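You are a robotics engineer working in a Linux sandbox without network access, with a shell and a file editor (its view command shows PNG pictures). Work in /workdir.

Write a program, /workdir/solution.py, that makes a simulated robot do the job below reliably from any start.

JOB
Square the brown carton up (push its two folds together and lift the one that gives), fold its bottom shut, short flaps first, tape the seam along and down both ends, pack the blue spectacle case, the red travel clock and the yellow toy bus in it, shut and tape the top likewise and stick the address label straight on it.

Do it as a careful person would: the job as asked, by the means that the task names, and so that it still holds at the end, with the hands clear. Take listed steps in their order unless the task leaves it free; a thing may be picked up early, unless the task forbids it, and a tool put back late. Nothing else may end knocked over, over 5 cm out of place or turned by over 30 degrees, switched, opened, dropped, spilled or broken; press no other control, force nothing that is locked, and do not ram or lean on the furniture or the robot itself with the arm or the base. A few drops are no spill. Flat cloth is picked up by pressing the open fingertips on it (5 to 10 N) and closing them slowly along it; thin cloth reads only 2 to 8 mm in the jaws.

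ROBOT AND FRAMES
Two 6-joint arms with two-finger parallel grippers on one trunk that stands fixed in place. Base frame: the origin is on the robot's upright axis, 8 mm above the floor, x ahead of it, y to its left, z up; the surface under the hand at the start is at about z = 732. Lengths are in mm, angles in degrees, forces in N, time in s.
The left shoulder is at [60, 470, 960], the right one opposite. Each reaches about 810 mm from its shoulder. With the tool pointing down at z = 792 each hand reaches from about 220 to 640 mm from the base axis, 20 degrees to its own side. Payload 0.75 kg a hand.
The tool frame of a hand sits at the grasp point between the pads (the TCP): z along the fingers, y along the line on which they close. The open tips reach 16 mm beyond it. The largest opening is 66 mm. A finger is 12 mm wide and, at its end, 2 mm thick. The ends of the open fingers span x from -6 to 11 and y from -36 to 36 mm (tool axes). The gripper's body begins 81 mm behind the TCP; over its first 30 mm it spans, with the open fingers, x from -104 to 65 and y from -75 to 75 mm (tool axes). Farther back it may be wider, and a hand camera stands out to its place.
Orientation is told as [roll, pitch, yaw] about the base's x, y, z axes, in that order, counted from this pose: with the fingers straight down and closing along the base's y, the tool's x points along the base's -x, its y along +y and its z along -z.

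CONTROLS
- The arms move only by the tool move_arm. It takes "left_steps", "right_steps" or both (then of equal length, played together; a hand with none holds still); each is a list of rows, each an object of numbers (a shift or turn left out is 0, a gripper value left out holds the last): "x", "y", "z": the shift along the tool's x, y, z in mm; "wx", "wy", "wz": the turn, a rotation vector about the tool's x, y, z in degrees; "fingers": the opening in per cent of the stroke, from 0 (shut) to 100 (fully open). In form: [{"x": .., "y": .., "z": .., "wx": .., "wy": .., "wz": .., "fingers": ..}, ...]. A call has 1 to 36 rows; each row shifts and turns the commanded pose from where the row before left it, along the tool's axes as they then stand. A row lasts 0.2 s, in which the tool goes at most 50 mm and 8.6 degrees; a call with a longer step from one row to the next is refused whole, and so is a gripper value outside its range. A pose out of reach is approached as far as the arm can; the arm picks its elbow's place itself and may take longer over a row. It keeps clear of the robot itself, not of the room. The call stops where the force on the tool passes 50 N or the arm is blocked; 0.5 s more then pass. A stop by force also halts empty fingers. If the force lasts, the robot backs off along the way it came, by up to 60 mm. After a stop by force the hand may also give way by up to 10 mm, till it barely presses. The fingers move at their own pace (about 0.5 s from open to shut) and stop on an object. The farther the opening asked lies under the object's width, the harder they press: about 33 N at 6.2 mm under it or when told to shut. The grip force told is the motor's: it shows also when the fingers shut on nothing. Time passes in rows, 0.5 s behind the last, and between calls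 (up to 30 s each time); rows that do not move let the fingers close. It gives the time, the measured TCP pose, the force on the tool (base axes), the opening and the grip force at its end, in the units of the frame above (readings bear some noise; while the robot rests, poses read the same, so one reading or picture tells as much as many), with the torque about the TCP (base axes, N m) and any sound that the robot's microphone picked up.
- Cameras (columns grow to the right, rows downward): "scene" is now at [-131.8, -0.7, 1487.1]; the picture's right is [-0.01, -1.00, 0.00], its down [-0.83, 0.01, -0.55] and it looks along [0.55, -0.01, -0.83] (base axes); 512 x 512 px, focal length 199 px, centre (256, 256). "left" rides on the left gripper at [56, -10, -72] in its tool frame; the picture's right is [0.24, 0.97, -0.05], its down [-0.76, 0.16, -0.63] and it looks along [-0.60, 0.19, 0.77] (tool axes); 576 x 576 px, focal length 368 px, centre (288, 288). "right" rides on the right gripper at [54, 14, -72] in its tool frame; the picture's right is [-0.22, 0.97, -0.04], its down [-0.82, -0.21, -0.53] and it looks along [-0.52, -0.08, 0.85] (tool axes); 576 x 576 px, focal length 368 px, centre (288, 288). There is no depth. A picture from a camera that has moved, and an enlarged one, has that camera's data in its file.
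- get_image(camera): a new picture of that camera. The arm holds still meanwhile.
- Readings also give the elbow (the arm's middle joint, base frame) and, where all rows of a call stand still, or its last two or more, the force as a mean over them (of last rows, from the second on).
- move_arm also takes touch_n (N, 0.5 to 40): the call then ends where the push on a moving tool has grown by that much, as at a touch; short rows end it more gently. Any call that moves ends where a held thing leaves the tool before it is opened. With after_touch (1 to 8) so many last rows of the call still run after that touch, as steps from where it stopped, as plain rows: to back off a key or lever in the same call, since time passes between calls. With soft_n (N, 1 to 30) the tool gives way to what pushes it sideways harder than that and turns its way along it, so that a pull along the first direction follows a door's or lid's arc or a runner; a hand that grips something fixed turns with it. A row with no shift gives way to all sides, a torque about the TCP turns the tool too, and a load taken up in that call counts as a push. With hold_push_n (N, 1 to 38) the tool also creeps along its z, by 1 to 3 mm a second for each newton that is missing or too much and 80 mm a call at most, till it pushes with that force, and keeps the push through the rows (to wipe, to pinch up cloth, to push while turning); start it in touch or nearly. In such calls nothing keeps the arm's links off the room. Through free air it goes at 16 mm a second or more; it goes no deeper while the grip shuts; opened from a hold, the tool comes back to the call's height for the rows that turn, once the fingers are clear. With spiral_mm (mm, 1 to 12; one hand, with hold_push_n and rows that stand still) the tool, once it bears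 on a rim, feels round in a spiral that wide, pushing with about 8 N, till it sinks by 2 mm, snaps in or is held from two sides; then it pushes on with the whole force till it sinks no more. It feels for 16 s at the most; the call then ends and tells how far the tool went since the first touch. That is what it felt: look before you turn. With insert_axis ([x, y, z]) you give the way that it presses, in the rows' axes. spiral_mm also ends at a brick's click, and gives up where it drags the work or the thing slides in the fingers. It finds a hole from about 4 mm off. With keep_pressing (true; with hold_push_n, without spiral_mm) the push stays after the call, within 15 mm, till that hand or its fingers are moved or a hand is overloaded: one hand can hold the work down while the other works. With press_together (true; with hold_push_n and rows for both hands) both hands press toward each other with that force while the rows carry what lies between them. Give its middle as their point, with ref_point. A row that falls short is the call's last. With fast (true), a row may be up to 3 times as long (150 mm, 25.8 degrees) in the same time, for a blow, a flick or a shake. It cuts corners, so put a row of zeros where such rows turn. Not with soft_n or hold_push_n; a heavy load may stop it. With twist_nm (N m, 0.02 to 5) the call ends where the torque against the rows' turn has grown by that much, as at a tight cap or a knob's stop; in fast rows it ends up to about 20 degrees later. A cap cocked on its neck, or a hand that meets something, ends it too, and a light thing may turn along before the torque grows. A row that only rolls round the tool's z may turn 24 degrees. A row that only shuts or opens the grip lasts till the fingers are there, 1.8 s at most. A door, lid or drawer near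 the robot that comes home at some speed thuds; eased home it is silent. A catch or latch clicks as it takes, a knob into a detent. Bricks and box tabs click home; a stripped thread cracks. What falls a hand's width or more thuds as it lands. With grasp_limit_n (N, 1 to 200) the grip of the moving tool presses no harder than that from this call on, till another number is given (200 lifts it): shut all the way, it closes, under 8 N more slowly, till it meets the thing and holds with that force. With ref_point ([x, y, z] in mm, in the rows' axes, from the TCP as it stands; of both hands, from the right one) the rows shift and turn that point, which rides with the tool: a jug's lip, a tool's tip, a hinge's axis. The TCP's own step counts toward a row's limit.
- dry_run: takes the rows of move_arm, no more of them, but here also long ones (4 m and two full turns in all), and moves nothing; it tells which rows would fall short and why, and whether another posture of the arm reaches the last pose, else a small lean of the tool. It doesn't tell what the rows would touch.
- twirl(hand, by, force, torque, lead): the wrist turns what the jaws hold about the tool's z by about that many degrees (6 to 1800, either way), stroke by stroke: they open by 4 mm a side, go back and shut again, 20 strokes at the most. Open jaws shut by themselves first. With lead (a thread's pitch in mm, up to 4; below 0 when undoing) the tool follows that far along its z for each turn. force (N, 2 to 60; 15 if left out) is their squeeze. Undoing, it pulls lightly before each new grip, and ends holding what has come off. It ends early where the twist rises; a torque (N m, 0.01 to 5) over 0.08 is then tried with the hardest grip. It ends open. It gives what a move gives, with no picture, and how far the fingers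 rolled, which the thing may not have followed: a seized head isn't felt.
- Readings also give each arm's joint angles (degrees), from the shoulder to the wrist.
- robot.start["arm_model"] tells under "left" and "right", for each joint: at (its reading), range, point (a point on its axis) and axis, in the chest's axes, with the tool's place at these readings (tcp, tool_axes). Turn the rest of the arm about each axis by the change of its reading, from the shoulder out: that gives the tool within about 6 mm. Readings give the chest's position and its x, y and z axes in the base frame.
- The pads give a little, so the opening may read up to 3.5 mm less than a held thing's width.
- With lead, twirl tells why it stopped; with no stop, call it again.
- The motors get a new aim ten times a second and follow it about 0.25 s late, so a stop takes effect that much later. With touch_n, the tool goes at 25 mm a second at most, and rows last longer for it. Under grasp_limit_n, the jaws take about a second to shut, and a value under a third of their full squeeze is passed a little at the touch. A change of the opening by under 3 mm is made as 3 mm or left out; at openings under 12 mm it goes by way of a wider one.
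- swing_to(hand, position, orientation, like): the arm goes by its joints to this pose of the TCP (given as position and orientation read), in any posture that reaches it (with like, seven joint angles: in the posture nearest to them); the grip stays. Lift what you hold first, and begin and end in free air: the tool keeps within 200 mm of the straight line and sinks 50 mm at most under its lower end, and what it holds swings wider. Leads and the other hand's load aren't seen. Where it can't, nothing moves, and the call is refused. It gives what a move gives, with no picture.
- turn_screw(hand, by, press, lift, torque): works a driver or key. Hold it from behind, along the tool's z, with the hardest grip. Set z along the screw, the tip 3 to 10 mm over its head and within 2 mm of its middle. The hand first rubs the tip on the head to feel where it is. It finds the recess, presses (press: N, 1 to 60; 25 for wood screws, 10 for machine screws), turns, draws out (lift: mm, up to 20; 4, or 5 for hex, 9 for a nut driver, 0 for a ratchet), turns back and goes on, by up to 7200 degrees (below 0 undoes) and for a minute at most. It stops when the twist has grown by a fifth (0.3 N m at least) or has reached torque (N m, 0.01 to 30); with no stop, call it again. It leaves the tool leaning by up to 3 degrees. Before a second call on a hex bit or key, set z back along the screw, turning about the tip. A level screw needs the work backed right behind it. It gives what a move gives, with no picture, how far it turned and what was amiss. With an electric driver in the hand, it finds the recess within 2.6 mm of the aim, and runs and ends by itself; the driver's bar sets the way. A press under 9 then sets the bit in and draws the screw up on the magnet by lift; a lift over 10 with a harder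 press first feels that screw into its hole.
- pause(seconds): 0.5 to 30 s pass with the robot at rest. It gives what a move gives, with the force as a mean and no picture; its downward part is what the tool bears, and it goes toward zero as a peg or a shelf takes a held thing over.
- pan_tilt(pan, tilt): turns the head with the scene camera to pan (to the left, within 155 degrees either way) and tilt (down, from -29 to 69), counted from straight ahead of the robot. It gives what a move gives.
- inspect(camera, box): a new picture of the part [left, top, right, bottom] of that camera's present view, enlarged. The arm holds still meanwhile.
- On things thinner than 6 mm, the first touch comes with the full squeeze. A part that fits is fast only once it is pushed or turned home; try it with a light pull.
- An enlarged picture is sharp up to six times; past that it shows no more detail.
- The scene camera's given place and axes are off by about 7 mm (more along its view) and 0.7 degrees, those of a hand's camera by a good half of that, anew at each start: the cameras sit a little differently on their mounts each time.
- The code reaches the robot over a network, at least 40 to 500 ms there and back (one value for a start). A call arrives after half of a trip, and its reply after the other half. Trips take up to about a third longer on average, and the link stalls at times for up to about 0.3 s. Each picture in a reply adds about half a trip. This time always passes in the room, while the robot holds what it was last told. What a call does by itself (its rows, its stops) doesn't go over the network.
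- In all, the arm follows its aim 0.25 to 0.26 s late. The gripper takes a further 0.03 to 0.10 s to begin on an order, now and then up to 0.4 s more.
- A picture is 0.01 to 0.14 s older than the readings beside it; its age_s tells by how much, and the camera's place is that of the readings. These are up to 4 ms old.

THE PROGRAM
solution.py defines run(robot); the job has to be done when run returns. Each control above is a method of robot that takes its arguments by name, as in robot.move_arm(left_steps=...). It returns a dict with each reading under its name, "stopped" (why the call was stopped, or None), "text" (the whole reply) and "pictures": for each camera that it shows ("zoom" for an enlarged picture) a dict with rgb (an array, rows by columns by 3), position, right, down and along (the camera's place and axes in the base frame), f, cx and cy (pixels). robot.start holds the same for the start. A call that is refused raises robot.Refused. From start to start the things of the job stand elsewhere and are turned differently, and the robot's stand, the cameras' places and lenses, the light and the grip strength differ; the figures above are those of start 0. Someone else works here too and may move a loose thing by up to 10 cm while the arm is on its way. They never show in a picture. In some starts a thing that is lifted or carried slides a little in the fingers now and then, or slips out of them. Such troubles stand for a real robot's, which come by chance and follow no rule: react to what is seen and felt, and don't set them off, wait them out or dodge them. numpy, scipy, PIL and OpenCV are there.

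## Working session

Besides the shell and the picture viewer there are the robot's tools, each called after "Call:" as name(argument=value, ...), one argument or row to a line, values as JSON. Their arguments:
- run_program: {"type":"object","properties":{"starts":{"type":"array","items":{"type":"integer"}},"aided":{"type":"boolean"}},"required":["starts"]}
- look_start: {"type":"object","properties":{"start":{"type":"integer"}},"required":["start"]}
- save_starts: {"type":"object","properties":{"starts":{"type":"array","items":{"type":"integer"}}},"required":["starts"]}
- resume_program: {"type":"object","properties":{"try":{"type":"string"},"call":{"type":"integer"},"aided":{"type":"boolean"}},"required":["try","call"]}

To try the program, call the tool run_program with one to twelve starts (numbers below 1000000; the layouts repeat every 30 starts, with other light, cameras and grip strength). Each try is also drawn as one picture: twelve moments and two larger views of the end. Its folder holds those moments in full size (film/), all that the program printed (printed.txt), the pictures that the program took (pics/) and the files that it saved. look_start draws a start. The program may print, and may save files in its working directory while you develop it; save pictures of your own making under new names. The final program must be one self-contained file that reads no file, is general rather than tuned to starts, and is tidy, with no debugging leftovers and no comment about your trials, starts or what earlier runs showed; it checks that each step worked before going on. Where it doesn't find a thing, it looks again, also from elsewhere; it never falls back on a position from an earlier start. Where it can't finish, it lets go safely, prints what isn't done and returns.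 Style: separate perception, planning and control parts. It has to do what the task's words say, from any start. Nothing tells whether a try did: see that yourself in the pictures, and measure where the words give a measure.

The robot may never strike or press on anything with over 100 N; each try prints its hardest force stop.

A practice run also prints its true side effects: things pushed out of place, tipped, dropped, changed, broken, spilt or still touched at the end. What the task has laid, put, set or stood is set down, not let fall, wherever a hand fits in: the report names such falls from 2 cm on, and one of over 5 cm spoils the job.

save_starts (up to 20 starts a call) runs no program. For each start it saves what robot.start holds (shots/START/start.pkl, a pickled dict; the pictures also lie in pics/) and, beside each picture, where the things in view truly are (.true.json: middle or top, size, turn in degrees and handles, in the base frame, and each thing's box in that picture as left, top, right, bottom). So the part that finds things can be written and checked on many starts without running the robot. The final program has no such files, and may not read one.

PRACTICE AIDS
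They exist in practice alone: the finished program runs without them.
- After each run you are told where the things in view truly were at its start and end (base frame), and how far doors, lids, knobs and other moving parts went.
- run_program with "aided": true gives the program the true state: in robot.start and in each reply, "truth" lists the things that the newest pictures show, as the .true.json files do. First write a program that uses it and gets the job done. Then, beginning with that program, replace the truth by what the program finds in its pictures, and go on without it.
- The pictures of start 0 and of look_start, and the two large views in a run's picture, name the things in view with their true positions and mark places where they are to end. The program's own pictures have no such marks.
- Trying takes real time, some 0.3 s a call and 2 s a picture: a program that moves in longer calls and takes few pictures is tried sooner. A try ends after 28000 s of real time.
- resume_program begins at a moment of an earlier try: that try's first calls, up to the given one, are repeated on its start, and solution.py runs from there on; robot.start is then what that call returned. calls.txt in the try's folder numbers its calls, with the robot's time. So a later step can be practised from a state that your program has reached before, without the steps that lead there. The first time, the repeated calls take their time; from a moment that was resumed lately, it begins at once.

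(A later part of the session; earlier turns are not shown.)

```bash
cd /workdir; cat src/i_plan_steps.py src/j_plan_flaps.py
```

```text
# ======================================================================================
# Planning: where the hands go in each step
# ======================================================================================

PARKED = {'left': tip_pose((250, 440, 1030), tool_axes(0, 10)),
          'right': tip_pose((270, -530, 1110), tool_axes(-15, 30))}
# Fingertips (x, y, z, facing, lean, roll) of the left and the right hand as they are shown to the camera.
SHOWN = [((400, 120, 880, 120, 20, 120), (360, -180, 880, 90, 20, 130)),
         ((330, 90, 880, 180, 20, 170), (320, -370, 880, 90, 20, 140)),
         ((300, -80, 880, -90, 40, -130), (300, -480, 880, 60, 40, 130)),
         ((250, 50, 1000, -150, 60, -170), (320, -200, 1000, 120, 20, 150)),
         ((390, 140, 880, -120, 40, -150), (250, -80, 1000, 90, 60, 140)),
         ((240, 190, 1000, -90, 20, -130), (350, -90, 880, 90, 40, 130)),
         ((300, 250, 880, -90, 40, -140), (260, -130, 1000, -120, 20, -120)),
         ((300, -60, 880, -90, 40, -130), (310, -510, 880, -120, 0, -70))]


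def choose_place(scene, options, slacks):
    """The first good place for the carton, and the items that have to be put aside for it.

    slacks(place, boxes) yields what has to hold. The first option is where the carton is, for which less will do."""
    def best(places, but):
        slack = least(functools.partial(slacks, boxes=scene.boxes(but)))
        return best_of(places, lambda place: slack(place) / (0.35 if place is options[0] else 0.8))

    free = best(options, ITEMS)
    if not free:
        raise Trouble('there is no room to work on the table')
    as_it_is = best(options, ())
    if as_it_is.slack >= min(free.slack, 0.8):
        return as_it_is.option, []
    return free.option, [kind for kind in ITEMS if best([free.option], set(ITEMS) - {kind}).slack < min(free.slack, 1)]


def plan_touch(scene, side, near):
    """A pose with the shut fingers on a free spot of the table."""
    places = scene.places(near, 200, 25)
    places = places[scene.edge_distance(places) > 50]
    room = Room(side, scene.boxes() + [scene.carton.box], 0)
    return room.choose(([tip_pose(place, tool_axes(-45 * SIDES[side], 5))]
                        for place in sorted(places, key=lambda place: norm(place[:2] - near))), 35)


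class FoldGrip(namedtuple('FoldGrip', 'side lean roll')):
    """The upper edges of the open fingertips, set into one of the lying carton's two folds."""

    def edge(self, tool):
        return tool.at((8.2 if self.roll else -1.7, 0, TIP[2]))

    def pose(self, carton, back=0.0, up=0.0):
        sign = SIDES[self.side]
        fold = carton.tube.at(-sign * (LENGTH * EX + WIDTH * carton.across) / 2)
        fold[2] = max(fold[2], carton.base.p[2] + 10 * sin(self.lean))
        axes = tool_axes(carton.base.yaw + 90 - 90 * sign, self.lean, self.roll)
        return Pose(fold - self.edge(Pose(np.zeros(3), axes)) + carton.base.R @ (-sign * back, 0, up), axes)


FOLD_GRIPS = {'left': [FoldGrip('left', lean, 0) for lean in (28, 32, 36)],
              'right': [FoldGrip('right', 20, 180), FoldGrip('right', 28, 0), FoldGrip('right', 15, 180)]}
BACKSTOP = FoldGrip('left', 40, 0)
HALF_OPEN, PAST_SQUARE, OVERBENT = 60.0, 91.0, 135.0


def plan_opening(carton, boxes):
    """How each hand takes its fold of the lying carton."""
    shapes = [carton._replace(corner=corner) for corner in (carton.corner, 35, HALF_OPEN)]
    grips, slack = {}, 1.0
    for side, options in FOLD_GRIPS.items():
        room = Room(side, boxes)
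        choice = best_of(options, lambda grip: room.slack([grip.pose(carton, 10), *map(grip.pose, shapes)]))
        if not choice:
            return choice
        grips[side], slack = choice.option, min(slack, choice.slack)
    return Choice(grips, min(slack, Blocks([ROBOT_PLATE]).gaps(shapes[1].outline()).min() / 20 - 0.4))


@functools.lru_cache(maxsize=None)
def sites(table):
    """Places for the standing carton within reach of both hands, the best first."""
    return [upright(400 + x, y - 125, table, yaw - 40)
            for x, y, yaw in around(either_way(80, 20), either_way(80, 20), either_way(18, 6))]


def plan_lift_by_flap(carton, site, boxes):
    """Poses in which the right hand nears the lying carton's upper flap, pinches it, lifts it and stands it up."""
    def way(turn, tilt, roll):
        def pinch(shape, tilt=0):
            hinge = shape.hinge(BACK)
            return tip_pose(hinge.at((0, -2 - tilt / 4, 26)), hinge.R @ rot_x(tilt) @ tool_axes(0, 0, roll) @ rot_y(turn))

        grasp, down = pinch(carton, tilt), pinch(carton._replace(base=site, lying=False))
        return [grasp.shifted(carton.tube.R @ (0, 0, 60)), grasp, pinch(carton, 10).shifted(130 * UP),
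                down.shifted(36 * UP), down]

    return Room('right', boxes, 50).choose(way(*values) for values in around(either_way(30, 15), (25, 35), (0, 180)))


def plan_bending_place(scene, carton, right, boxes):
    """The carton moved to where there is room to bend it past square and to pick it up."""
    rooms, site = {side: Room(side, boxes) for side in SIDES}, sites(scene.table)[0]

    def slacks(moved):
        shapes = [moved._replace(corner=corner) for corner in (HALF_OPEN, PAST_SQUARE, OVERBENT)]
        yield rooms['left'].slack([BACKSTOP.pose(moved)])
        yield scene.edge_distance(moved.middle) / 50 - 1.2
        yield rooms['left'].blocks.gaps(np.vstack([shape.outline() for shape in shapes])).min() / 12
        yield rooms['right'].slack([right.pose(shape) for shape in shapes])
        yield plan_lift_by_flap(shapes[1], site, boxes).slack

    return best_of((carton._replace(base=carton.base @ upright(x, y, 0, turn)) for x, y, turn in
                    around((0, 30, 60, 90), either_way(25, 25), either_way(12, 12))), least(slacks))


def plan_flat_place(scene):
    """Where the flat carton can be opened, as near as may be to where it lies."""
    carton, start = scene.carton, dragged_at(scene.carton)
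    points = start.local(carton.outline())

    def slacks(moved, boxes):
        blocks = Blocks(boxes)
        yield Kinematics('left').margin(Kinematics('left').inverse(FOLD_GRIPS['left'][-1].pose(moved))) / 12
        yield scene.edge_distance(moved.base.at([(0, 0, 0), (LENGTH + WIDTH, 0, 0)])).min() / 40 - 1.5
        needed = np.minimum(blocks.gaps(start.at(points)) - 3, 10)
        yield all((blocks.gaps(start.toward(dragged_at(moved), share).at(points)) >= needed).all()
                  for share in (1, 0.5, 0.75, 0.25))
        opening = plan_opening(moved, boxes)
        yield opening.slack - 0.1
        yield plan_bending_place(scene, moved, opening.option['right'], boxes).slack

    options = [carton._replace(base=upright(x, y, scene.table, yaw))
               for x, y, yaw in grid(range(300, 460, 20), range(-180, 130, 30), range(-110, -45, 10))]
    options.sort(key=lambda moved: np.dot(start.gap(dragged_at(moved)), (1, 3)))
    return choose_place(scene, [carton] + options, slacks)


def dragged_at(carton, side='right'):
    return carton.base @ upright(30 if side == 'left' else LENGTH - 15, 0, 9, 0)


def plan_drag(side, start, end, boxes):
    """The first and the last pose of a hand that slides something from frame to frame under its fingertips."""
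    radial = heading((start.p + end.p) / 2 - Kinematics(side).shoulder)
    return Room(side, boxes, 0).choose([tip_pose(spot.p, tool_axes(radial - SIDES[side] * turn, lean))
                                        for spot in (start, end)]
                                       for lean, turn in around((20, 30, 40, 50), (30, 0, -30)))


def item_grasp(thing, lean, cant=0.0):
    """The tool's pose, in an item's frame, that takes it across its width."""
    axes = rot_x(cant) @ tool_axes(0, lean)
    height = max({CASE: 11.0, BUS: 20.0, CLOCK: 6.0}[thing.kind], 3 + 35 * abs(sin(cant)) + 5 * abs(sin(lean)))
    return tip_pose(height * UP + 9 * axes[:, 2] * (1, 1, 0), axes)


def plan_aside(scene, thing):
    """A grasp for the left hand, and a free place for the thing well away from the work."""
    boxes = scene.boxes(but=[thing.kind]) + [scene.carton.box]
    room = Room('left', boxes + [scene.top(12)])
    grasps = (thing.pose.inverse() @ alike.pose @ item_grasp(thing, *tilt)
              for tilt in around(either_way(40, 10), either_way(10, 10)) for alike in thing.turns())
    grasp = best_of(grasps, lambda grasp: room.slack([thing.pose @ grasp], 6))
    if not grasp:
        return grasp

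    def slack(place):
        points = edge_points(thing._replace(pose=place).box.corners())
        yield scene.edge_distance(points).min() / 30 - 0.5
        yield Blocks(boxes).gaps(points).min() / 25 - 0.8
        yield room.slack([place @ grasp.option])
        yield max(room.slack([alike.pose @ item_grasp(thing, 25)]) for alike in thing._replace(pose=place).turns())

    places = sorted(scene.places((380, 300), 200, 25), key=lambda place: norm(place[:2] - (360, 330)))
    place = best_of((upright(*place, thing.pose.yaw + turn) for place in places for turn in either_way(60, 30)),
                    least(slack))
    return Choice((grasp.option, place.option), min(grasp.slack, place.slack))


# ======================================================================================
# Planning: folding, taping and carrying
# ======================================================================================

SHORT_FLAPS = {'left': LEFT, 'right': RIGHT}
LONG_FLAPS = {'left': BACK, 'right': FRONT}
PINCH_DEPTH = 27.0
SPREAD = -38.0      # where the long flaps rest for packing


def inward(frame, side):
    """The heading from a hand's end of the carton to its middle."""
    return frame.yaw + 90 - 90 * SIDES[side]


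class Flap:
    """One free flap of the standing carton, to be bent inward (sense 1) or outward (-1) by a fingertip."""

    RADIUS = 48.0

    def __init__(self, carton, k, sense):
        self.hinge, self.rest, self.sense = carton._replace(corner=90).hinge(k), carton.flaps[k], sense
        self.length = 2 * HALF_WALLS[k][0]

    def spot(self, angle, off=0.0):
        """Where the fingertip touches the flap at some angle, or stands off it."""
        return self.hinge.at(rot_x(-angle) @ (0, -BOARD / 2 - self.sense * (BOARD + off), self.RADIUS))

    def push(self, angle):
        """The force that holds it there. The crease is elastic at first and then yields."""
        moment = np.clip(0.049 * self.sense * (angle - self.rest), 0, max(0.31 + 0.018 * self.sense * angle, 0))
        return self.hinge.R @ rot_x(-angle) @ EY * self.sense * moment * self.length / self.RADIUS

    def stroke(self, angles):
        """Spots and pushes that come down beside the flap and bend it through some angles.

        A flap that leans against the stroke is first carried upright by its edge."""
        leaning = max(-self.sense * self.rest, 0)
        out, low = 25 + FLAP * sin(leaning), FLAP * cos(leaning) - 26
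        way = [((out, 70 if self.sense > 0 and leaning < 10 else 100), NO_PUSH), ((out, low), NO_PUSH),
               ((out - 12, low + 2), NO_PUSH), ((14, self.RADIUS), self.push(0))]
        return ([(self.hinge.at((0, -self.sense * beside, height)), push) for (beside, height), push in way]
                + [(self.spot(angle), self.push(angle)) for angle in angles])


def over_short_flap(carton, side):
    """Tool axes with the jaws closing along the seam."""
    return [tool_axes(inward(carton.base, side), lean, SIDES[side] * roll)
            for lean, roll in around((14, 20, 8, 26), (-90, 90))]


def over_long_flap(carton, side, leans, cants):
    """Tool axes that lean in from a hand's end of the carton, and a little from its side."""
    return [carton.base.R @ rot_x(-SIDES[side] * cant) @ tool_axes(90 - 90 * SIDES[side], lean)
            for lean, cant in around(leans, cants)]


def plan_short_flaps(carton, boxes):
    """Each hand folds its short flap in with one finger, and ends astride of flap and wall."""
    def ways(side):
        flap = Flap(carton, SHORT_FLAPS[side], 1)
        for axes in over_short_flap(carton, side):
            closing = axes[:, 1] * np.sign(axes[:, 1] @ flap.hinge.R[:, 1])
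            span = WIDEST * closing @ flap.hinge.R[:, 1] - BOARD
            spots = flap.stroke((25, 50, 70, 90)) + [
                (flap.hinge.at((0, span - gap, height)), -down * UP) for gap, height, down in
                ((14, -PINCH_DEPTH, 5), (24, -PINCH_DEPTH, 5), (14, 0, 0), (14, 80, 0))]
            yield [Goal(tip_pose(spot - closing * width / 2 - 6 * axes[:, 0], axes), width, push)
                   for (spot, push), width in zip(spots, [0, 0, 0, 26, 50] + [WIDEST] * 5)]

    return choose_ways(ways, boxes)


def plan_long_flaps(carton, boxes):
    """The hands push the long flaps down from opposite sides, so that the carton stays where it is."""
    def ways(side):
        flap = Flap(carton, LONG_FLAPS[side], 1)
        back = [(flap.spot(55, 6), NO_PUSH), (flap.spot(65, 70), NO_PUSH)]
        for axes in over_long_flap(carton, side, (35, 40, 28), (12, 22)):
            yield [Goal(tip_pose(spot, axes), 0, push) for spot, push in flap.stroke((20, 45, 70, 92)) + back]

    return choose_ways(ways, boxes, 0)


def plan_spreading(carton, boxes):
    """The hands bend the long flaps outward, to make room for a hand between them."""
    def ways(side):
        flap = Flap(carton, LONG_FLAPS[side], -1)
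        back = [(flap.spot(SPREAD + 8), NO_PUSH), (flap.hinge.at((0, 0, 100)), NO_PUSH)]
        for axes in over_long_flap(carton, side, (28, 32, 22), (8, 14)):
            yield [Goal(tip_pose(spot, axes), 0, push) for spot, push in flap.stroke((-25, -50, -72)) + back]

    return choose_ways(ways, boxes, 0)


def pressing(spot, axes, width, push, height=60):
    return [Goal(tip_pose(spot + height * UP, axes), width), Goal(tip_pose(spot, axes), width, push)]


def plan_seam_hold(carton, boxes):
    """The left hand presses both long flaps down, with a finger on either side of the seam."""
    spot = carton.rim.at((-45, 0, BOARD))
    return Room('left', boxes).choose(pressing(spot, tool_axes(carton.base.yaw, lean), WIDEST, -14 * UP, 85)
                                      for lean in (34, 40, 28))


def plan_side_hold(carton, boxes):
    """The left hand steadies the carton from beside the seam, clear of the gun."""
    spot, push = carton.rim.at((-20, 50, BOARD)), carton.base.R @ (0, -1.5, -18)
    return Room('left', boxes, 0).choose(pressing(spot, tool_axes(carton.base.yaw - turn, lean, -90), 0, push, 30)
                                         for turn, lean in around((60, 75), (42, 50)))


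GUN_WEIGHT, CARTON_WEIGHT, ITEM_WEIGHT = 4.7, 1.0, 0.8
GUN_LEANS = (38, 35)     # of the fingers on the handle, for the wrist to follow the whole seam


def gun_grasp(lean=GUN_LEANS[0]):
    """The tool in the gun's frame."""
    return Pose(GUN_GRIP, tool_axes(0, lean, 180))


def gun_load(grasp):
    boxes = Thing(GUN, upright(0, 0, 0, 0), np.ones(3), 0).boxes()
    return Load.held_by(grasp, boxes, GUN_WEIGHT, ROLLER)


class Track(namedtuple('Track', 'x z normal pitch')):
    """A point of the tape's way in the carton's rim frame, the tilt of the surface there, and that of the gun."""

    def goal(self, carton, grasp, force=0.0, off=0.0):
        """The right hand's goal for the roller to press on that point, or to stand off it."""
        normal = rot_y(self.normal) @ UP
        axes = rot_y(self.pitch) @ np.column_stack([-UP, EX, -EY])
        gun = Pose(vec(self.x, 0, self.z) + (ROLLER_RADIUS + off) * normal - axes @ ROLLER, axes)
        return Goal(carton.rim @ gun @ grasp, None, carton.rim.R @ (-force * normal * (1, 1, 1.8)))


BESIDE_RIGHT_END = Track(END + 40, 10, 90, 6)
# The tape's way, in stretches that are each long enough for the tape to be heard coming off the roll.
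UP_AND_OVER = [[Track(END, -56, 90, 6), Track(END, -30, 90, 6)], [Track(END, -30, 90, 6), Track(END, -8, 90, 6)],
               [Track(END, 6, 90, 6), Track(END - 22, BOARD, 0, 2), Track(60, BOARD, 0, 1)],
               [Track(60, BOARD, 0, 1), Track(15, BOARD, 0, 0)]]
ON_AND_DOWN = [[Track(15, BOARD, 0, 0), Track(-35, BOARD, 0, -12)], [Track(-35, BOARD, 0, -12), Track(-85, BOARD, 0, -26)],
               [Track(-END - 20, BOARD, 0, -38), Track(-END, -14, -90, -40), Track(-END, -54, -90, -40)]]
AWAY = [Track(-END - 16, -54, -90, -40), Track(-END - 20, 15, -90, -36), Track(-END - 10, 70, -90, -20)]


def taping_slack(carton, boxes, grasp):
    tracks = [UP_AND_OVER[0][0], *[stretch[-1] for stretch in UP_AND_OVER + ON_AND_DOWN], *AWAY]
    way = [tracks[0].goal(carton, grasp, off=25)] + [track.goal(carton, grasp) for track in tracks]
    return Room('right', boxes, 26, gun_load(grasp)).slack(way)


def gun_slack(scene, place, grasp):
    """How well the right hand can pick the gun up from a place, or put it down there."""
    room = Room('right', scene.boxes(but=[GUN]) + [scene.carton.box, scene.top()], 54)
    return 1.5 * room.slack([(place @ grasp).shifted(up * UP) for up in (0, 100)])


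def plan_gun_grasp(scene, places, leans):
    """A grasp on the handle that suits some places of the gun. Where the wrist needs it, it is a little askew."""
    options = (Pose(GUN_GRIP, rot_z(turn) @ rot_x(cant) @ gun_grasp(lean).R)
               for lean, turn, cant in around(leans, either_way(12, 4), either_way(8, 8)))
    return best_of(options, least(lambda grasp: (gun_slack(scene, place, grasp) for place in places)))


def plan_gun_rest(scene):
    """A free place from which the gun can be picked up for taping."""
    blocks = Blocks(scene.boxes(but=[GUN]) + [scene.carton.box])

    def slacks(place):
        points = np.vstack([edge_points(box.corners()) for box in scene.things[GUN]._replace(pose=place).boxes()])
        yield scene.edge_distance(points).min() / 30
        yield blocks.gaps(points).min() / 25 - 0.6
        yield gun_slack(scene, place, gun_grasp())

    return best_of((upright(400 + x, y - 560, scene.table, 40 + yaw) @ upright(-GUN_GRIP[0], 0, 0, 0) for x, y, yaw in
                    around(either_way(120, 30), either_way(150, 30), either_way(120, 20))), least(slacks))


def closing_slacks(scene, carton, boxes):
    """What has to hold for the carton to be shut and taped where it stands."""
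    yield scene.edge_distance(carton._replace(flaps=np.zeros(4)).box.corners()).min() / 20 - 0.2
    yield Blocks(boxes).gaps(carton.outline()).min() / 25
    yield taping_slack(carton, boxes, gun_grasp())
    for plan in (plan_seam_hold, plan_side_hold, plan_short_flaps, plan_long_flaps):
        yield plan(carton, boxes).slack


SQUEEZE = 9.0


class Squeeze(namedtuple('Squeeze', 'frame roll lean')):
    """The carton held by its end walls: the open left fingers roll it, the shut right ones are its pivot.

    The frame is level and midway between the hands. The roll counts from where the left hand's bracket is on top.
    Half way round that hand lies level, and upside down it leans from above again."""

    def goal(self, side, force=0.0, off=0.0):
        sign, lean = SIDES[side], 90 - (90 - self.lean) * cos(self.roll)
        axes = rot_x(self.roll) @ tool_axes(0, lean) if side == 'left' else tool_axes(138, 67, 55)
        spot = self.frame.at((-sign * (END + 5 * norm(axes[1:, 2]) + off), 0, 0))
        push = force * (sign * self.frame.R[:, 0] + 0.07 * UP)
        return Goal(tip_pose(spot, self.frame.R @ axes), WIDEST if side == 'left' else 0.0, push)

    def raised(self, height):
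        return self._replace(frame=self.frame.shifted(height * UP))

    def toward(self, other):
        """Holds in between, up to another one."""
        distance, angle = self.frame.gap(other.frame)
        shares = np.linspace(0, 1, int(max(distance / 60, angle / 12, abs(other.roll - self.roll) / 12)) + 2)[1:]
        return [Squeeze(self.frame.toward(other.frame, share), *((1 - share) * vec(*self[1:]) + share * vec(*other[1:])))
                for share in shares]


def plan_squeeze(carton, boxes, roll):
    """How the hands take hold of the standing carton, or let go of it."""
    def slacks(hold):
        for side in SIDES:
            yield Room(side, boxes).slack([hold.goal(side), hold.goal(side, off=18)])

    frame = carton.tube.shifted((12 if carton.under else -12) * UP)
    return best_of((Squeeze(frame, roll, lean) for lean in (46, 42, 55, 70)), least(slacks))


def plan_carrying(carton, site, boxes):
    """The holds through which the hands take the carton to a site, and turn it over if it is to stand on its other end."""
    over = carton.under != site.under
    first, last = plan_squeeze(carton, boxes, 180 * over).option, plan_squeeze(site, boxes, 0).option
    if not (first and last):
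        return Choice(None, 0.0)
    rooms, points = {side: Room(side, boxes) for side in SIDES}, last.frame.local(site.outline())

    def way(x, y, height, yaw):
        level = site.base.p[2] + height
        middle = [Squeeze(upright(x, y, level, yaw), roll, 46) for roll in (180, 20) if over]
        keys = [first, first.raised(level - first.frame.p[2]), *middle, last.raised(level - last.frame.p[2]), last.raised(30)]
        return [first] + [hold for a, b in zip(keys, keys[1:]) for hold in a.toward(b)] + [last]

    def slacks(holds):
        for side, room in rooms.items():
            yield room.slack([hold.goal(side) for hold in holds])
        for hold in holds[1:-1]:
            yield rooms['left'].blocks.gaps(hold.frame.at(points @ rot_x(hold.roll).T)).min() / 20

    options = around((370, 330), (-110, -60, -160), (175, 240), (-24, -15)) if over else [(0, 0, h, 0) for h in (110, 170)]
    return best_of((way(*values) for values in options), least(slacks))
```

```bash
cd /workdir; cat src/k_plan_pack.py src/m_control.py
```

```text
# ======================================================================================
# Planning: packing and labelling
# ======================================================================================

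# Each item's place across the carton and over the table, and the cant that lets the hand past the walls.
# The case and the bus lie side by side, the clock on both of them.
PACKED = {CASE: (22, 9, 10), BUS: (-36, 12, -14), CLOCK: (-6, 46, 0)}
PACKING_LEANS = (22, 18, 27, 31)


def packed_pose(carton, thing, lean):
    """Where an item is set down. Along the carton it lies so that the leaning hand is midway between the ends."""
    y, z, cant = PACKED[thing.kind]
    x = min(1.9 * lean - 32, 10 if thing.kind is CLOCK else LENGTH / 2 - thing.size[0] / 2 - 9)
    return carton.base @ Pose(vec(x, y, z), rot_x(cant))


def packing_slack(carton, boxes, thing, lean):
    tool = packed_pose(carton, thing, lean) @ item_grasp(thing, lean)
    return Room('left', boxes).slack([tool, tool.shifted(190 * UP)])


def plan_packing(scene, thing):
    """The item, turned as the left hand is to take it, and the hand's lean."""
    room = Room('left', scene.boxes(but=[thing.kind]) + [scene.carton.box, scene.top(12)])

    def slacks(option):
        yield room.slack([option[0].pose @ item_grasp(*option)], 6)
        yield packing_slack(scene.carton, scene.fixtures(), *option)

    return best_of(((alike, lean) for lean in PACKING_LEANS for alike in thing.turns()), least(slacks))


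LABEL_HELD = 17.0                   # how much of the label's free end is between the fingers
LABEL_PLACE = vec(0, 20, BOARD)     # in the rim's frame


def plan_label(scene, carton, boxes):
    """The left hand's poses for taking the label off the feeder, and those for laying it on the carton."""
    label, free = scene.things[LABEL].pose.shifted(FEEDER_HEIGHT * UP), LABEL_LENGTH - LABEL_HELD
    top = carton.rim @ Pose(LABEL_PLACE, np.eye(3))
    at_feeder = Room('left', [box for box in boxes if box.pose is not scene.feeder.pose] + [carton.box, scene.top()], 30)

    def ways(turn, lean, roll):
        def poses(frame, shifts):
            axes = tool_axes(0, lean, roll) @ rot_y(turn)
            return [frame @ tip_pose((LABEL_HELD - LABEL_LENGTH / 2 + x, 0, z), axes) for x, z in shifts]

        arc = [(free * (1 - cos(angle)), free * sin(angle) + 2) for angle in (30, 20, 10, 0)]
        return poses(label, ((-40, 40), (-36, -1), (0, -1), (-10, 12), (-20, 75))), poses(top, [(arc[0][0], 100)] + arc)

    def slacks(option):
        yield at_feeder.slack(option[0])
        yield Room('left', boxes, 0).slack(option[1])

    return best_of((ways(*values) for values in around(either_way(45, 15), (65, 58), (90, -90))), least(slacks))


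def plan_wiping(carton, boxes):
    """Tool axes with which both right fingertips reach along the label."""
    room = Room('right', boxes, 36)
    spots = carton.rim.at(LABEL_PLACE + np.outer((-0.5, 0.5), LABEL_LENGTH * EX))
    return best_of((tool_axes(carton.base.yaw + 180 - turn, lean, roll) for turn, (lean, roll) in
                    around((0, 25), ((15, 180), (45, 0), (25, 180)))),
                   lambda axes: room.slack([tip_pose(spot, axes) for spot in spots]))


def filling_slacks(scene, carton, boxes):
    """What has to hold for the carton to be packed, shut and taped where it stands."""
    spread = carton._replace(flaps=vec(SPREAD, 0, SPREAD, 0))
    yield Blocks(boxes).gaps(spread.outline()).min() / 20
    yield best_of(PACKING_LEANS, lambda lean: packing_slack(carton, boxes, scene.things[CASE], lean)).slack
    yield plan_spreading(carton, boxes).slack
    yield from closing_slacks(scene, spread, boxes)


def labelling_slacks(scene, carton, boxes):
    yield scene.edge_distance(carton.box.corners()).min() / 20 - 0.2
    yield Blocks(boxes).gaps(carton.outline()).min() / 20
    yield plan_wiping(carton, boxes).slack
    yield plan_label(scene, carton, boxes).slack


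# ======================================================================================
# Control
# ======================================================================================

class Arm(Kinematics):
    """What is known of one arm: its readings, where it is meant to be, and the command that holds it there."""

    def __init__(self, side, calibration, reply):
        super().__init__(side)
        self.calibration, self.load = calibration, NO_LOAD
        self.read(reply)
        self.forget_command()

    def read(self, reply):
        turn = Rotation.from_euler('xyz', reply[self.side + '_orientation'], degrees=True).as_matrix()
        reading = Pose(vec(*reply[self.side + '_position']), turn @ TOOL_DOWN)
        self.q_read = self.inverse(reading, np.delete(reply[self.side + '_joint angles'], 2))
        self.width = reply[self.side + '_gripper_width']
        self.force = vec(*reply[self.side + '_force'])

    def forget_command(self):
        """After a stop the command is only roughly known, till the next swing sets it anew."""
        self.command, self.sure = self.forward(self.q_read), False
        self.q_aim, self.moving, self.push = self.q_read, np.zeros(6), NO_PUSH

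    @property
    def zeros(self):
        return self.calibration.joints(self.side)

    @property
    def q(self):
        return self.q_read + self.zeros

    @property
    def pose(self):
        return self.forward(self.q)

    @property
    def tip(self):
        return self.pose.at(TIP)

    @property
    def aim(self):
        return self.forward(self.q_aim + self.zeros)

    @property
    def shortfall(self):
        """The way from the fingertips to where they are meant to be."""
        return self.aim.at(TIP) - self.tip

    def solids(self):
        return hand_solids(self.pose, self.width) + [link.corners() for link in self.links(self.q)]

    def boxes(self):
        return hand_boxes(self.pose) + self.links(self.q) + self.load.placed(self.pose)

    def command_for(self, pose, push, moving):
        q = self.inverse(pose, self.q_aim) - self.zeros
        return self.forward(q + self.lead(q, moving, push, self.load))

    def next_row(self, pose, width, push):
        q = self.inverse(pose, self.q_aim) - self.zeros
        self.moving = np.clip(self.moving + (q - self.q_aim) / 0.15, -1, 1)
        command = self.command_for(pose, push, self.moving)
        step = self.command.inverse() @ command
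        shift, turn = step.p, to_rotvec(step.R)
        shift, turn = shift / max(1.0, norm(shift) / 49), turn / max(1.0, norm(turn) / 8.4)
        self.command, self.q_aim, self.push = self.command @ Pose(shift, from_rotvec(turn)), q, push
        row = dict(zip(('x', 'y', 'z', 'wx', 'wy', 'wz'), np.round((*shift, *turn), 4).tolist()))
        if width is not None:
            row['fingers'] = float(np.clip(100 * width / WIDEST, 0, 100))
        return row


class Rig:
    """The robot's controls, with the sag and the friction of the soft joints allowed for."""

    def __init__(self, robot):
        self.robot = robot
        self.calibration = Calibration()
        self.arms = {side: Arm(side, self.calibration, robot.start) for side in SIDES}
        self.wide_view = None
        self.heard = []

    def _take(self, reply):
        for arm in self.arms.values():
            arm.read(reply)
        self.heard += re.findall(r'\w+', ' '.join(re.findall(r'heard: (.*)', reply['text'])))
        return reply

    def _rows(self, goals, step, turn):
        """Rows that take the hands through their goals side by side."""
        rows = {side: [] for side in goals}
        for index in range(max(map(len, goals.values()))):
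            legs, count = [], 1
            for side, own in goals.items():
                arm, goal = self.arms[side], own[min(index, len(own) - 1)]
                end = goal.pose or arm.aim
                legs.append((arm, arm.aim, arm.push, end, goal))
                distance, angle = arm.command.gap(arm.command_for(end, goal.push, arm.moving))
                count = max(count, int(np.ceil(max(distance / step, angle / turn))))
            for share in np.arange(1, count + 1) / count:
                for arm, start, push, end, goal in legs:
                    row = arm.next_row(start.toward(end, share), goal.width, push + share * (goal.push - push))
                    rows[arm.side].append(row)
        return rows

    def move(self, step=36.0, turn=7.0, rest=0, **goals):
        """Lead one hand or both (left=..., right=...) through poses or goals; False if that was stopped."""
        goals = {side: as_goals(way) for side, way in goals.items()}
        rows = {side: own + [{'x': 0.0}] * rest for side, own in self._rows(goals, step, turn).items()}
        for first in range(0, len(next(iter(rows.values()))), 36):
            part = {side + '_steps': own[first:first + 36] for side, own in rows.items()}
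            reply = self._take(self.robot.move_arm(**part))
            if reply['stopped']:
                for side in SIDES if 'measured one' in reply['stopped'] else goals:
                    self.arms[side].forget_command()
                return False
            for side in goals:
                self.arms[side].sure &= side + ' hand out of reach' not in reply['text']
        return True

    def grip(self, **widths):
        """Set the jaws of one hand or both, with the arms at rest."""
        return self.move(rest=2, **{side: Goal(None, width, self.arms[side].push) for side, width in widths.items()})

    def swing(self, side, pose):
        """Go to a pose in free air by the robot's own means, which also sets the command anew."""
        arm = self.arms[side]
        q = arm.inverse(pose) - arm.zeros
        moving = np.clip(q - arm.q_read, -1, 1)
        command = arm.forward(q + arm.lead(q, moving, NO_PUSH, arm.load))
        orientation = Rotation.from_matrix(command.R @ TOOL_DOWN).as_euler('xyz', degrees=True)
        try:
            reply = self._take(self.robot.swing_to(hand=side, position=command.p.tolist(),
                                                   orientation=orientation.tolist(), like=np.insert(q, 2, 0).tolist()))
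        except self.robot.Refused:
            return False
        arm.forget_command()
        if not reply['stopped']:
            arm.command, arm.sure, arm.q_aim, arm.moving = command, True, q, moving
        return arm.sure

    def turn_head(self, pan, tilt):
        self._take(self.robot.pan_tilt(pan=pan, tilt=tilt))
        self._take(self.robot.pause(seconds=0.5))
        self.wide_view = Picture.from_reply(self.robot.get_image(camera='scene')['pictures']['scene'])

    def raw_view(self, point, reach):
        """An enlarged picture of what lies within some mm of a point, with the camera as it is told."""
        size = self.wide_view.rgb.shape[0]
        half = int(np.clip(reach * self.wide_view.scale(point), 30, size / 2))
        left, top = np.clip(self.wide_view.project(point).astype(int) - half, 0, size - 2 * half).tolist()
        reply = self.robot.inspect(camera='scene', box=[left, top, left + 2 * half, top + 2 * half])
        return Picture.from_reply(reply['pictures']['zoom'])

    def view(self, point, reach):
        """The same with the calibrated camera, and the mask of what the robot itself hides."""
        picture = self.raw_view(point, reach).corrected(self.calibration.camera)
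        solids = [solid for arm in self.arms.values() for solid in arm.solids()]
        plate = Box(ROBOT_PLATE.pose, vec(-60, *ROBOT_PLATE.low[1:]), ROBOT_PLATE.high)
        picture.hidden = picture.cover(solids + [plate.corners()], 4 * picture.scale(point))
        return picture
```

```bash
cd /workdir; cat src/n_hands.py src/p_job.py
```

```text
def persistent(step):
    """Make a step begin anew after a mishap, a few times over."""
    @functools.wraps(step)
    def attempts(worker, *arguments):
        for tries_left in range(7, -1, -1):
            try:
                return step(worker, *arguments)
            except Mishap as mishap:
                if not tries_left:
                    raise Trouble(str(mishap)) from None
                print(f'Once more, since {mishap}.')
                worker.back_off()
    return attempts


class Worker:
    """The skills that the steps of the job share: going about safely, and looking again."""

    HEAD = (-15, 53)

    def __init__(self, robot):
        self.rig = Rig(robot)
        self.arms = self.rig.arms
        self.scene = Scene(self.rig.calibration, self.rig.view)
        self.held, self.stood_back = {}, False

    def gap_to_other(self, side, pose):
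        arm = self.arms[side]
        return Room(side, self.arms[OTHER[side]].boxes(), load=arm.load).gaps(arm.inverse(pose)).min()

    def travel(self, side, pose, width=None):
        """Take a hand through free air to a pose."""
        arm, scene = self.arms[side], self.scene
        if self.gap_to_other(side, pose) < 5:
            self.park(OTHER[side])
        for _ in range(3):
            boxes = scene.boxes() + [scene.top()] + self.arms[OTHER[side]].boxes()
            boxes += [] if Carton in scene.taken else [scene.carton.box]
            path = Room(side, boxes, max(arm.width, width or 0), arm.load).route(arm.q, pose)
            arrived = self.rig.move(**{side: [Goal(step, width) for step in path]})
            self.check_hold(side)
            if arrived and (arm.sure or self.rig.swing(side, pose)):
                return
        raise Trouble(f'the {side} hand does not get to its place')

    def travel_both(self, poses, width):
        for side in sorted(poses, key=lambda side: -self.gap_to_other(side, poses[side])):
            self.travel(side, poses[side], width)

    def shift(self, shifts, width=None, **options):
        """Move hands straight by so much from where they are meant to be."""
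        return self.rig.move(**options, **{side: Goal(self.arms[side].aim.shifted(shift), width)
                                           for side, shift in shifts.items()})

    def set_down(self, side, pose, slide):
        """Lower a load till the table takes it over; it may have slid in the jaws by up to so many mm."""
        arm = self.arms[side]
        for height in np.arange(slide, -5, -5):
            if not self.rig.move(step=6, **{side: pose.shifted(height * UP)}) or arm.shortfall[2] < -3:
                break

    def withdraw(self, side, height):
        """Raise the fingertips straight up, with the hand leaning as far as its reach asks."""
        arm = self.arms[side]
        tip, outward = arm.aim.at(TIP) + height * UP, rot_z(heading(arm.tip - arm.shoulder))
        poses = [tip_pose(tip, outward @ rot_y(-lean) @ outward.T @ arm.aim.R) for lean in range(0, 25, 4)]
        choice = best_of(poses, lambda pose: arm.margin(arm.inverse(pose, arm.q)) / 6)
        self.rig.move(step=15, **{side: choice.option or poses[0]})

    def back_off(self):
        """Raise the hands that are at the carton."""
        box = self.scene.carton.box
        for side, arm in reversed(self.arms.items()):
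            lowest = arm.pose.at(arm.load.contact)
            if box.distance(lowest) < 25:
                self.rig.move(step=10, **{side: Goal()})
                self.withdraw(side, box.corners()[:, 2].max() + 40 - lowest[2])

    def park(self, *sides):
        for side in sides:
            if self.arms[side].pose.gap(PARKED[side])[0] > 20:
                self.travel(side, PARKED[side])

    def from_elsewhere(self, look, free_hands=()):
        """Repeat a look till it finds something: with the hands out of the way, then with the head turned."""
        found = look()
        self.stood_back = not found
        if not found:
            self.park(*free_hands)
            found = look()
        if not found:
            for pan in (14, -14):
                self.rig.turn_head(self.HEAD[0] + pan, self.HEAD[1])
                found = found or look()
            self.rig.turn_head(*self.HEAD)
        return found

    def find(self, kind, free_hands=SIDES):
        thing = self.from_elsewhere(lambda: self.scene.look_for(kind) or self.scene.look_for(kind, 320), free_hands)
        if not thing:
            raise Trouble(f'the {kind.name} is nowhere to be seen')
        return thing

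    def find_carton(self, guess, free_hands=SIDES, **latitude):
        self.scene.carton = guess
        carton = self.from_elsewhere(lambda: self.scene.look_at_carton(guess, **latitude), free_hands)
        if not carton:
            raise Trouble('the carton is not to be seen in the shape that it should have')
        return carton

    def check_unmoved(self, seen, planned):
        """Make sure that the last look left both a thing and the hands where they were expected."""
        moved, turned = seen.gap(planned)
        if moved > 10 or turned > 8 or self.stood_back:
            raise Mishap('a thing is not where it was')

    def survey(self):
        if not self.from_elsewhere(lambda: self.scene.survey() is None):
            raise Trouble(f'the {self.scene.survey()} is nowhere to be seen')

    def drag(self, plans):
        """Slide something over the table under the shut fingers, from each hand's first pose to its last."""
        self.travel_both({side: start.shifted(30 * UP) for side, (start, _) in plans.items()}, 0)
        goals = {}
        for side, (start, end) in plans.items():
            pull = 2.5 * (end.p - start.p) / max(start.gap(end)[0], 20) - 6 * UP
            goals[side] = [start, Goal(start, None, -6 * UP), Goal(end, None, pull), end, end.shifted(20 * UP)]
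        self.rig.move(step=10, **goals)
        self.shift(dict.fromkeys(plans, 80 * UP))

    def grasp(self, side, what, load, width):
        """Shut the jaws on a thing of about some width."""
        self.rig.grip(**{side: 0})
        self.held[side] = what, width
        self.scene.taken.add(what)
        self.check_hold(side)
        self.arms[side].load = load

    def check_hold(self, side):
        if side in self.held:
            width = self.held[side][1]
            if not 0.7 * width - 1.5 < self.arms[side].width < 1.15 * width + 2:
                self.release(side, WIDEST)
                raise Mishap(f'the {side} hand has missed or lost what it was to hold')

    def release(self, side, width):
        self.arms[side].load = NO_LOAD
        self.scene.taken.discard(self.held.pop(side)[0])
        self.rig.move(rest=1, **{side: Goal()})
        self.rig.grip(**{side: width})

    def pick_up(self, thing, grasp):
        """Take an item in the left hand."""
        self.scene.things[thing.kind] = thing
        self.travel('left', (thing.pose @ grasp).shifted(60 * UP), WIDEST)
        seen = self.find(thing.kind)
        self.check_unmoved(seen.pose, thing.pose)
        pose = seen.pose @ grasp
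        self.rig.move(step=8, left=[pose.shifted(40 * UP), pose])
        if self.arms['left'].shortfall[2] < -6:
            self.withdraw('left', 80)
            raise Mishap(f'a finger came down on the {thing.kind.name}')
        self.grasp('left', thing.kind, Load.held_by(pose, [seen.box], ITEM_WEIGHT), seen.size[1])
        self.shift({'left': 50 * UP}, step=12)
        self.check_hold('left')

    def put_down(self, thing, place, grasp):
        self.travel('left', (place @ grasp).shifted(30 * UP))
        self.set_down('left', place @ grasp, 9)
        self.release('left', WIDEST)
        self.scene.things[thing.kind] = thing._replace(pose=place)
        self.withdraw('left', 60)
        self.find(thing.kind)

    def pull_nearer(self, thing):
        shift = 70 * unit((self.arms['left'].shoulder - thing.middle) * (1, 1, 0))
        top = thing.pose.shifted(thing.size * UP)
        plan = plan_drag('left', top, top.shifted(shift), self.scene.boxes(but=[thing.kind]))
        if not plan:
            raise Trouble(f'the {thing.kind.name} is out of reach')
        self.drag({'left': plan.option})
        self.scene.things[thing.kind] = thing._replace(pose=thing.pose.shifted(shift))

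    @persistent
    def put_aside(self, kind):
        """Bring an item to a free place on the left, within easy reach."""
        thing = self.find(kind)
        plan = plan_aside(self.scene, thing)
        if not plan:
            self.pull_nearer(thing)
            raise Mishap(f'the {kind.name} had to be pulled nearer')
        grasp, place = plan.option
        self.pick_up(thing, grasp)
        self.put_down(thing, place, grasp)

    def clear_site(self, options, slacks):
        """Choose among some places for the carton, and put aside the items that are in the way there."""
        for _ in range(5):
            place, in_the_way = choose_place(self.scene, options, slacks)
            log('site', f0([*place.base.p[:2], place.base.yaw]), *[k.name.split()[1] for k in in_the_way])
            if not in_the_way:
                return place
            self.put_aside(in_the_way[0])
        raise Trouble('there is no room to work on the table')

    def show_fingers(self):
        """Show the fingertips to the head's camera in several postures."""
        seen = dict.fromkeys(SIDES, 0)
        for pair in SHOWN:
            poses = {side: tip_pose(place[:3], tool_axes(*place[3:])) for side, place in zip(SIDES, pair)}
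            poses = {side: pose for side, pose in poses.items()
                     if Room(side, self.scene.boxes()).gaps(self.arms[side].inverse(pose)).min() > 25}
            if len(poses) < 2 or min(seen.values()) >= 5:
                continue
            self.travel_both(poses, WIDEST)
            left, right = (arm.tip for arm in self.arms.values())
            picture = self.rig.raw_view((left + right) / 2, norm(left - right) / 2 + 100)
            for side, arm in self.arms.items():
                seen[side] += self.rig.calibration.see_fingers(picture, side, arm.q_read, arm.width)
        if min(seen.values()) < 2:
            raise Trouble('the fingertips are not to be seen')
        self.rig.calibration.solve()

    def touch_table(self, side, near):
        arm, plan = self.arms[side], plan_touch(self.scene, side, near)
        if not plan:
            return
        first = 8 if self.rig.calibration.touches else 28
        self.travel(side, plan.option[0].shifted(45 * UP), 0)
        for height in range(first, -40, -4):
            before = arm.tip[2]
            self.rig.move(step=12, **{side: plan.option[0].shifted(height * UP)})
            if before - arm.tip[2] < 1.5 and arm.shortfall[2] < -3.5:
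                self.rig.calibration.touches.append((side, arm.q_read))
                self.rig.calibration.solve()
                break
        self.rig.move(**{side: plan.option[0].shifted(45 * UP)})

    def get_ready(self):
        """Find the things, and bring camera, arms and table into one frame."""
        for side in SIDES:
            self.rig.swing(side, PARKED[side])
        self.rig.turn_head(*self.HEAD)
        self.survey()
        self.show_fingers()
        for side, places in (('right', ((380, -40), (330, -480))), ('left', ((330, 260), (340, 0)))):
            for near in places:
                self.touch_table(side, near)
            self.park(side)
        if not self.rig.calibration.touches:
            raise Trouble('the table is not to be felt')
        self.survey()


# ======================================================================================
# The job
# ======================================================================================

class Squaring(Worker):
    """Opening the flat carton into a square tube."""

    def slide_flat_carton(self, place):
        """With both hands, or a part of the way with the right hand where the left cannot reach."""
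        carton, boxes = self.scene.carton, self.scene.boxes()
        plans = {side: plan_drag(side, dragged_at(carton, side), dragged_at(place, side), boxes) for side in SIDES}
        if plans['left'].slack < 0.5:
            place = carton._replace(base=carton.base.toward(place.base, 0.7))
            spots = [dragged_at(each, 'left').toward(dragged_at(each), 0.6) for each in (carton, place)]
            plans = {'right': plan_drag('right', *spots, boxes)}
        if not plans['right']:
            raise Trouble('the flat carton is out of reach')
        self.drag({side: plan.option for side, plan in plans.items()})
        self.scene.carton = place

    def make_room(self):
        """Bring the flat carton to where both hands can open it, with what is in the way put aside."""
        for _ in range(9):
            carton = self.find_carton(self.scene.carton, shear=0)
            place, in_the_way = plan_flat_place(self.scene)
            log('room', f0([*(dragged_at(place).p - dragged_at(carton).p)[:2], place.base.yaw - carton.base.yaw]), *[k.name.split()[1] for k in in_the_way])
            if in_the_way:
                self.put_aside(in_the_way[0])
            elif place is not carton:
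                self.slide_flat_carton(place)
            else:
                return carton
        raise Trouble('the flat carton does not come to where it can be opened')

    def press_folds(self, grips, carton, corners, force, down=0.0, step=10):
        """Lead the folds through some shapes of the carton while pushing them together."""
        goals = {side: [] for side in grips}
        for corner in corners:
            shape = carton._replace(corner=corner)
            push = force * shape.tube.R @ unit(LENGTH * EX + WIDTH * shape.across)
            pushes = {'left': push * (1, 1, 0) - 3 * UP, 'right': -push - down * UP}
            for side, grip in grips.items():
                goals[side].append(Goal(grip.pose(shape), None, pushes[side]))
        return self.rig.move(step=step, rest=1, **goals)

    def open_folds(self, grips, carton):
        """Push the folds together and lift the right one, harder and harder; False if it does not give."""
        for back, step in ((8, 6), (-2, 3)):
            self.rig.move(step=step, left=Goal(grips['left'].pose(carton, back), None, -UP),
                          right=grips['right'].pose(carton, back))
        self.press_folds(grips, carton, [carton.corner], 6, step=4)
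        for force in range(10, 36, 4):
            if not self.press_folds(grips, carton, [max(carton.corner, 25)], force, step=6):
                break
            span = norm(np.subtract(*(grip.edge(self.arms[side].pose) for side, grip in grips.items())))
            if span < LENGTH + WIDTH - 5:
                return True
        self.press_folds(grips, carton, [carton.corner], 5)
        self.rig.move(step=10, **{side: [grip.pose(carton, 10), grip.pose(carton, 10, 60)]
                                  for side, grip in grips.items()})
        return False

    def overbend(self, grips, carton):
        """Carry the right fold on, far past square, since the creases spring back."""
        self.press_folds(grips, carton, np.linspace(max(carton.corner, 25), HALF_OPEN, 4), 8)
        carton = plan_bending_place(self.scene, carton, grips['right'], self.scene.boxes()).option or carton
        right = {'right': grips['right']}
        self.press_folds({'left': BACKSTOP, **right}, carton, (HALF_OPEN, 75, PAST_SQUARE), 7, down=2)
        self.press_folds({'left': BACKSTOP, **right}, carton, [PAST_SQUARE], 5, down=14)
        self.rig.move(left=[BACKSTOP.pose(carton, *away) for away in ((5, 20), (20, 100), (110, 140))])
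        self.press_folds(right, carton, (105, 120, OVERBENT), 4, down=12)
        self.rig.move(step=10, right=[grips['right'].pose(carton._replace(corner=corner), 0, up)
                                      for corner, up in ((125, 0), (110, 0), (95, 3), (85, 10), (85, 70))])
        return carton._replace(corner=80.0)

    @persistent
    def square_up(self):
        planned = self.make_room()
        grips = plan_opening(planned, self.scene.boxes()).option
        self.travel_both({side: grip.pose(planned, 12, 35) for side, grip in grips.items()}, WIDEST)
        carton = self.find_carton(planned, shear=0)
        self.check_unmoved(carton.base, planned.base)
        if not self.open_folds(grips, carton):
            raise Mishap('the folds do not give')
        if self.find_carton(self.overbend(grips, carton), shear=20).corner < 70:
            raise Mishap('the carton does not stay square')
```

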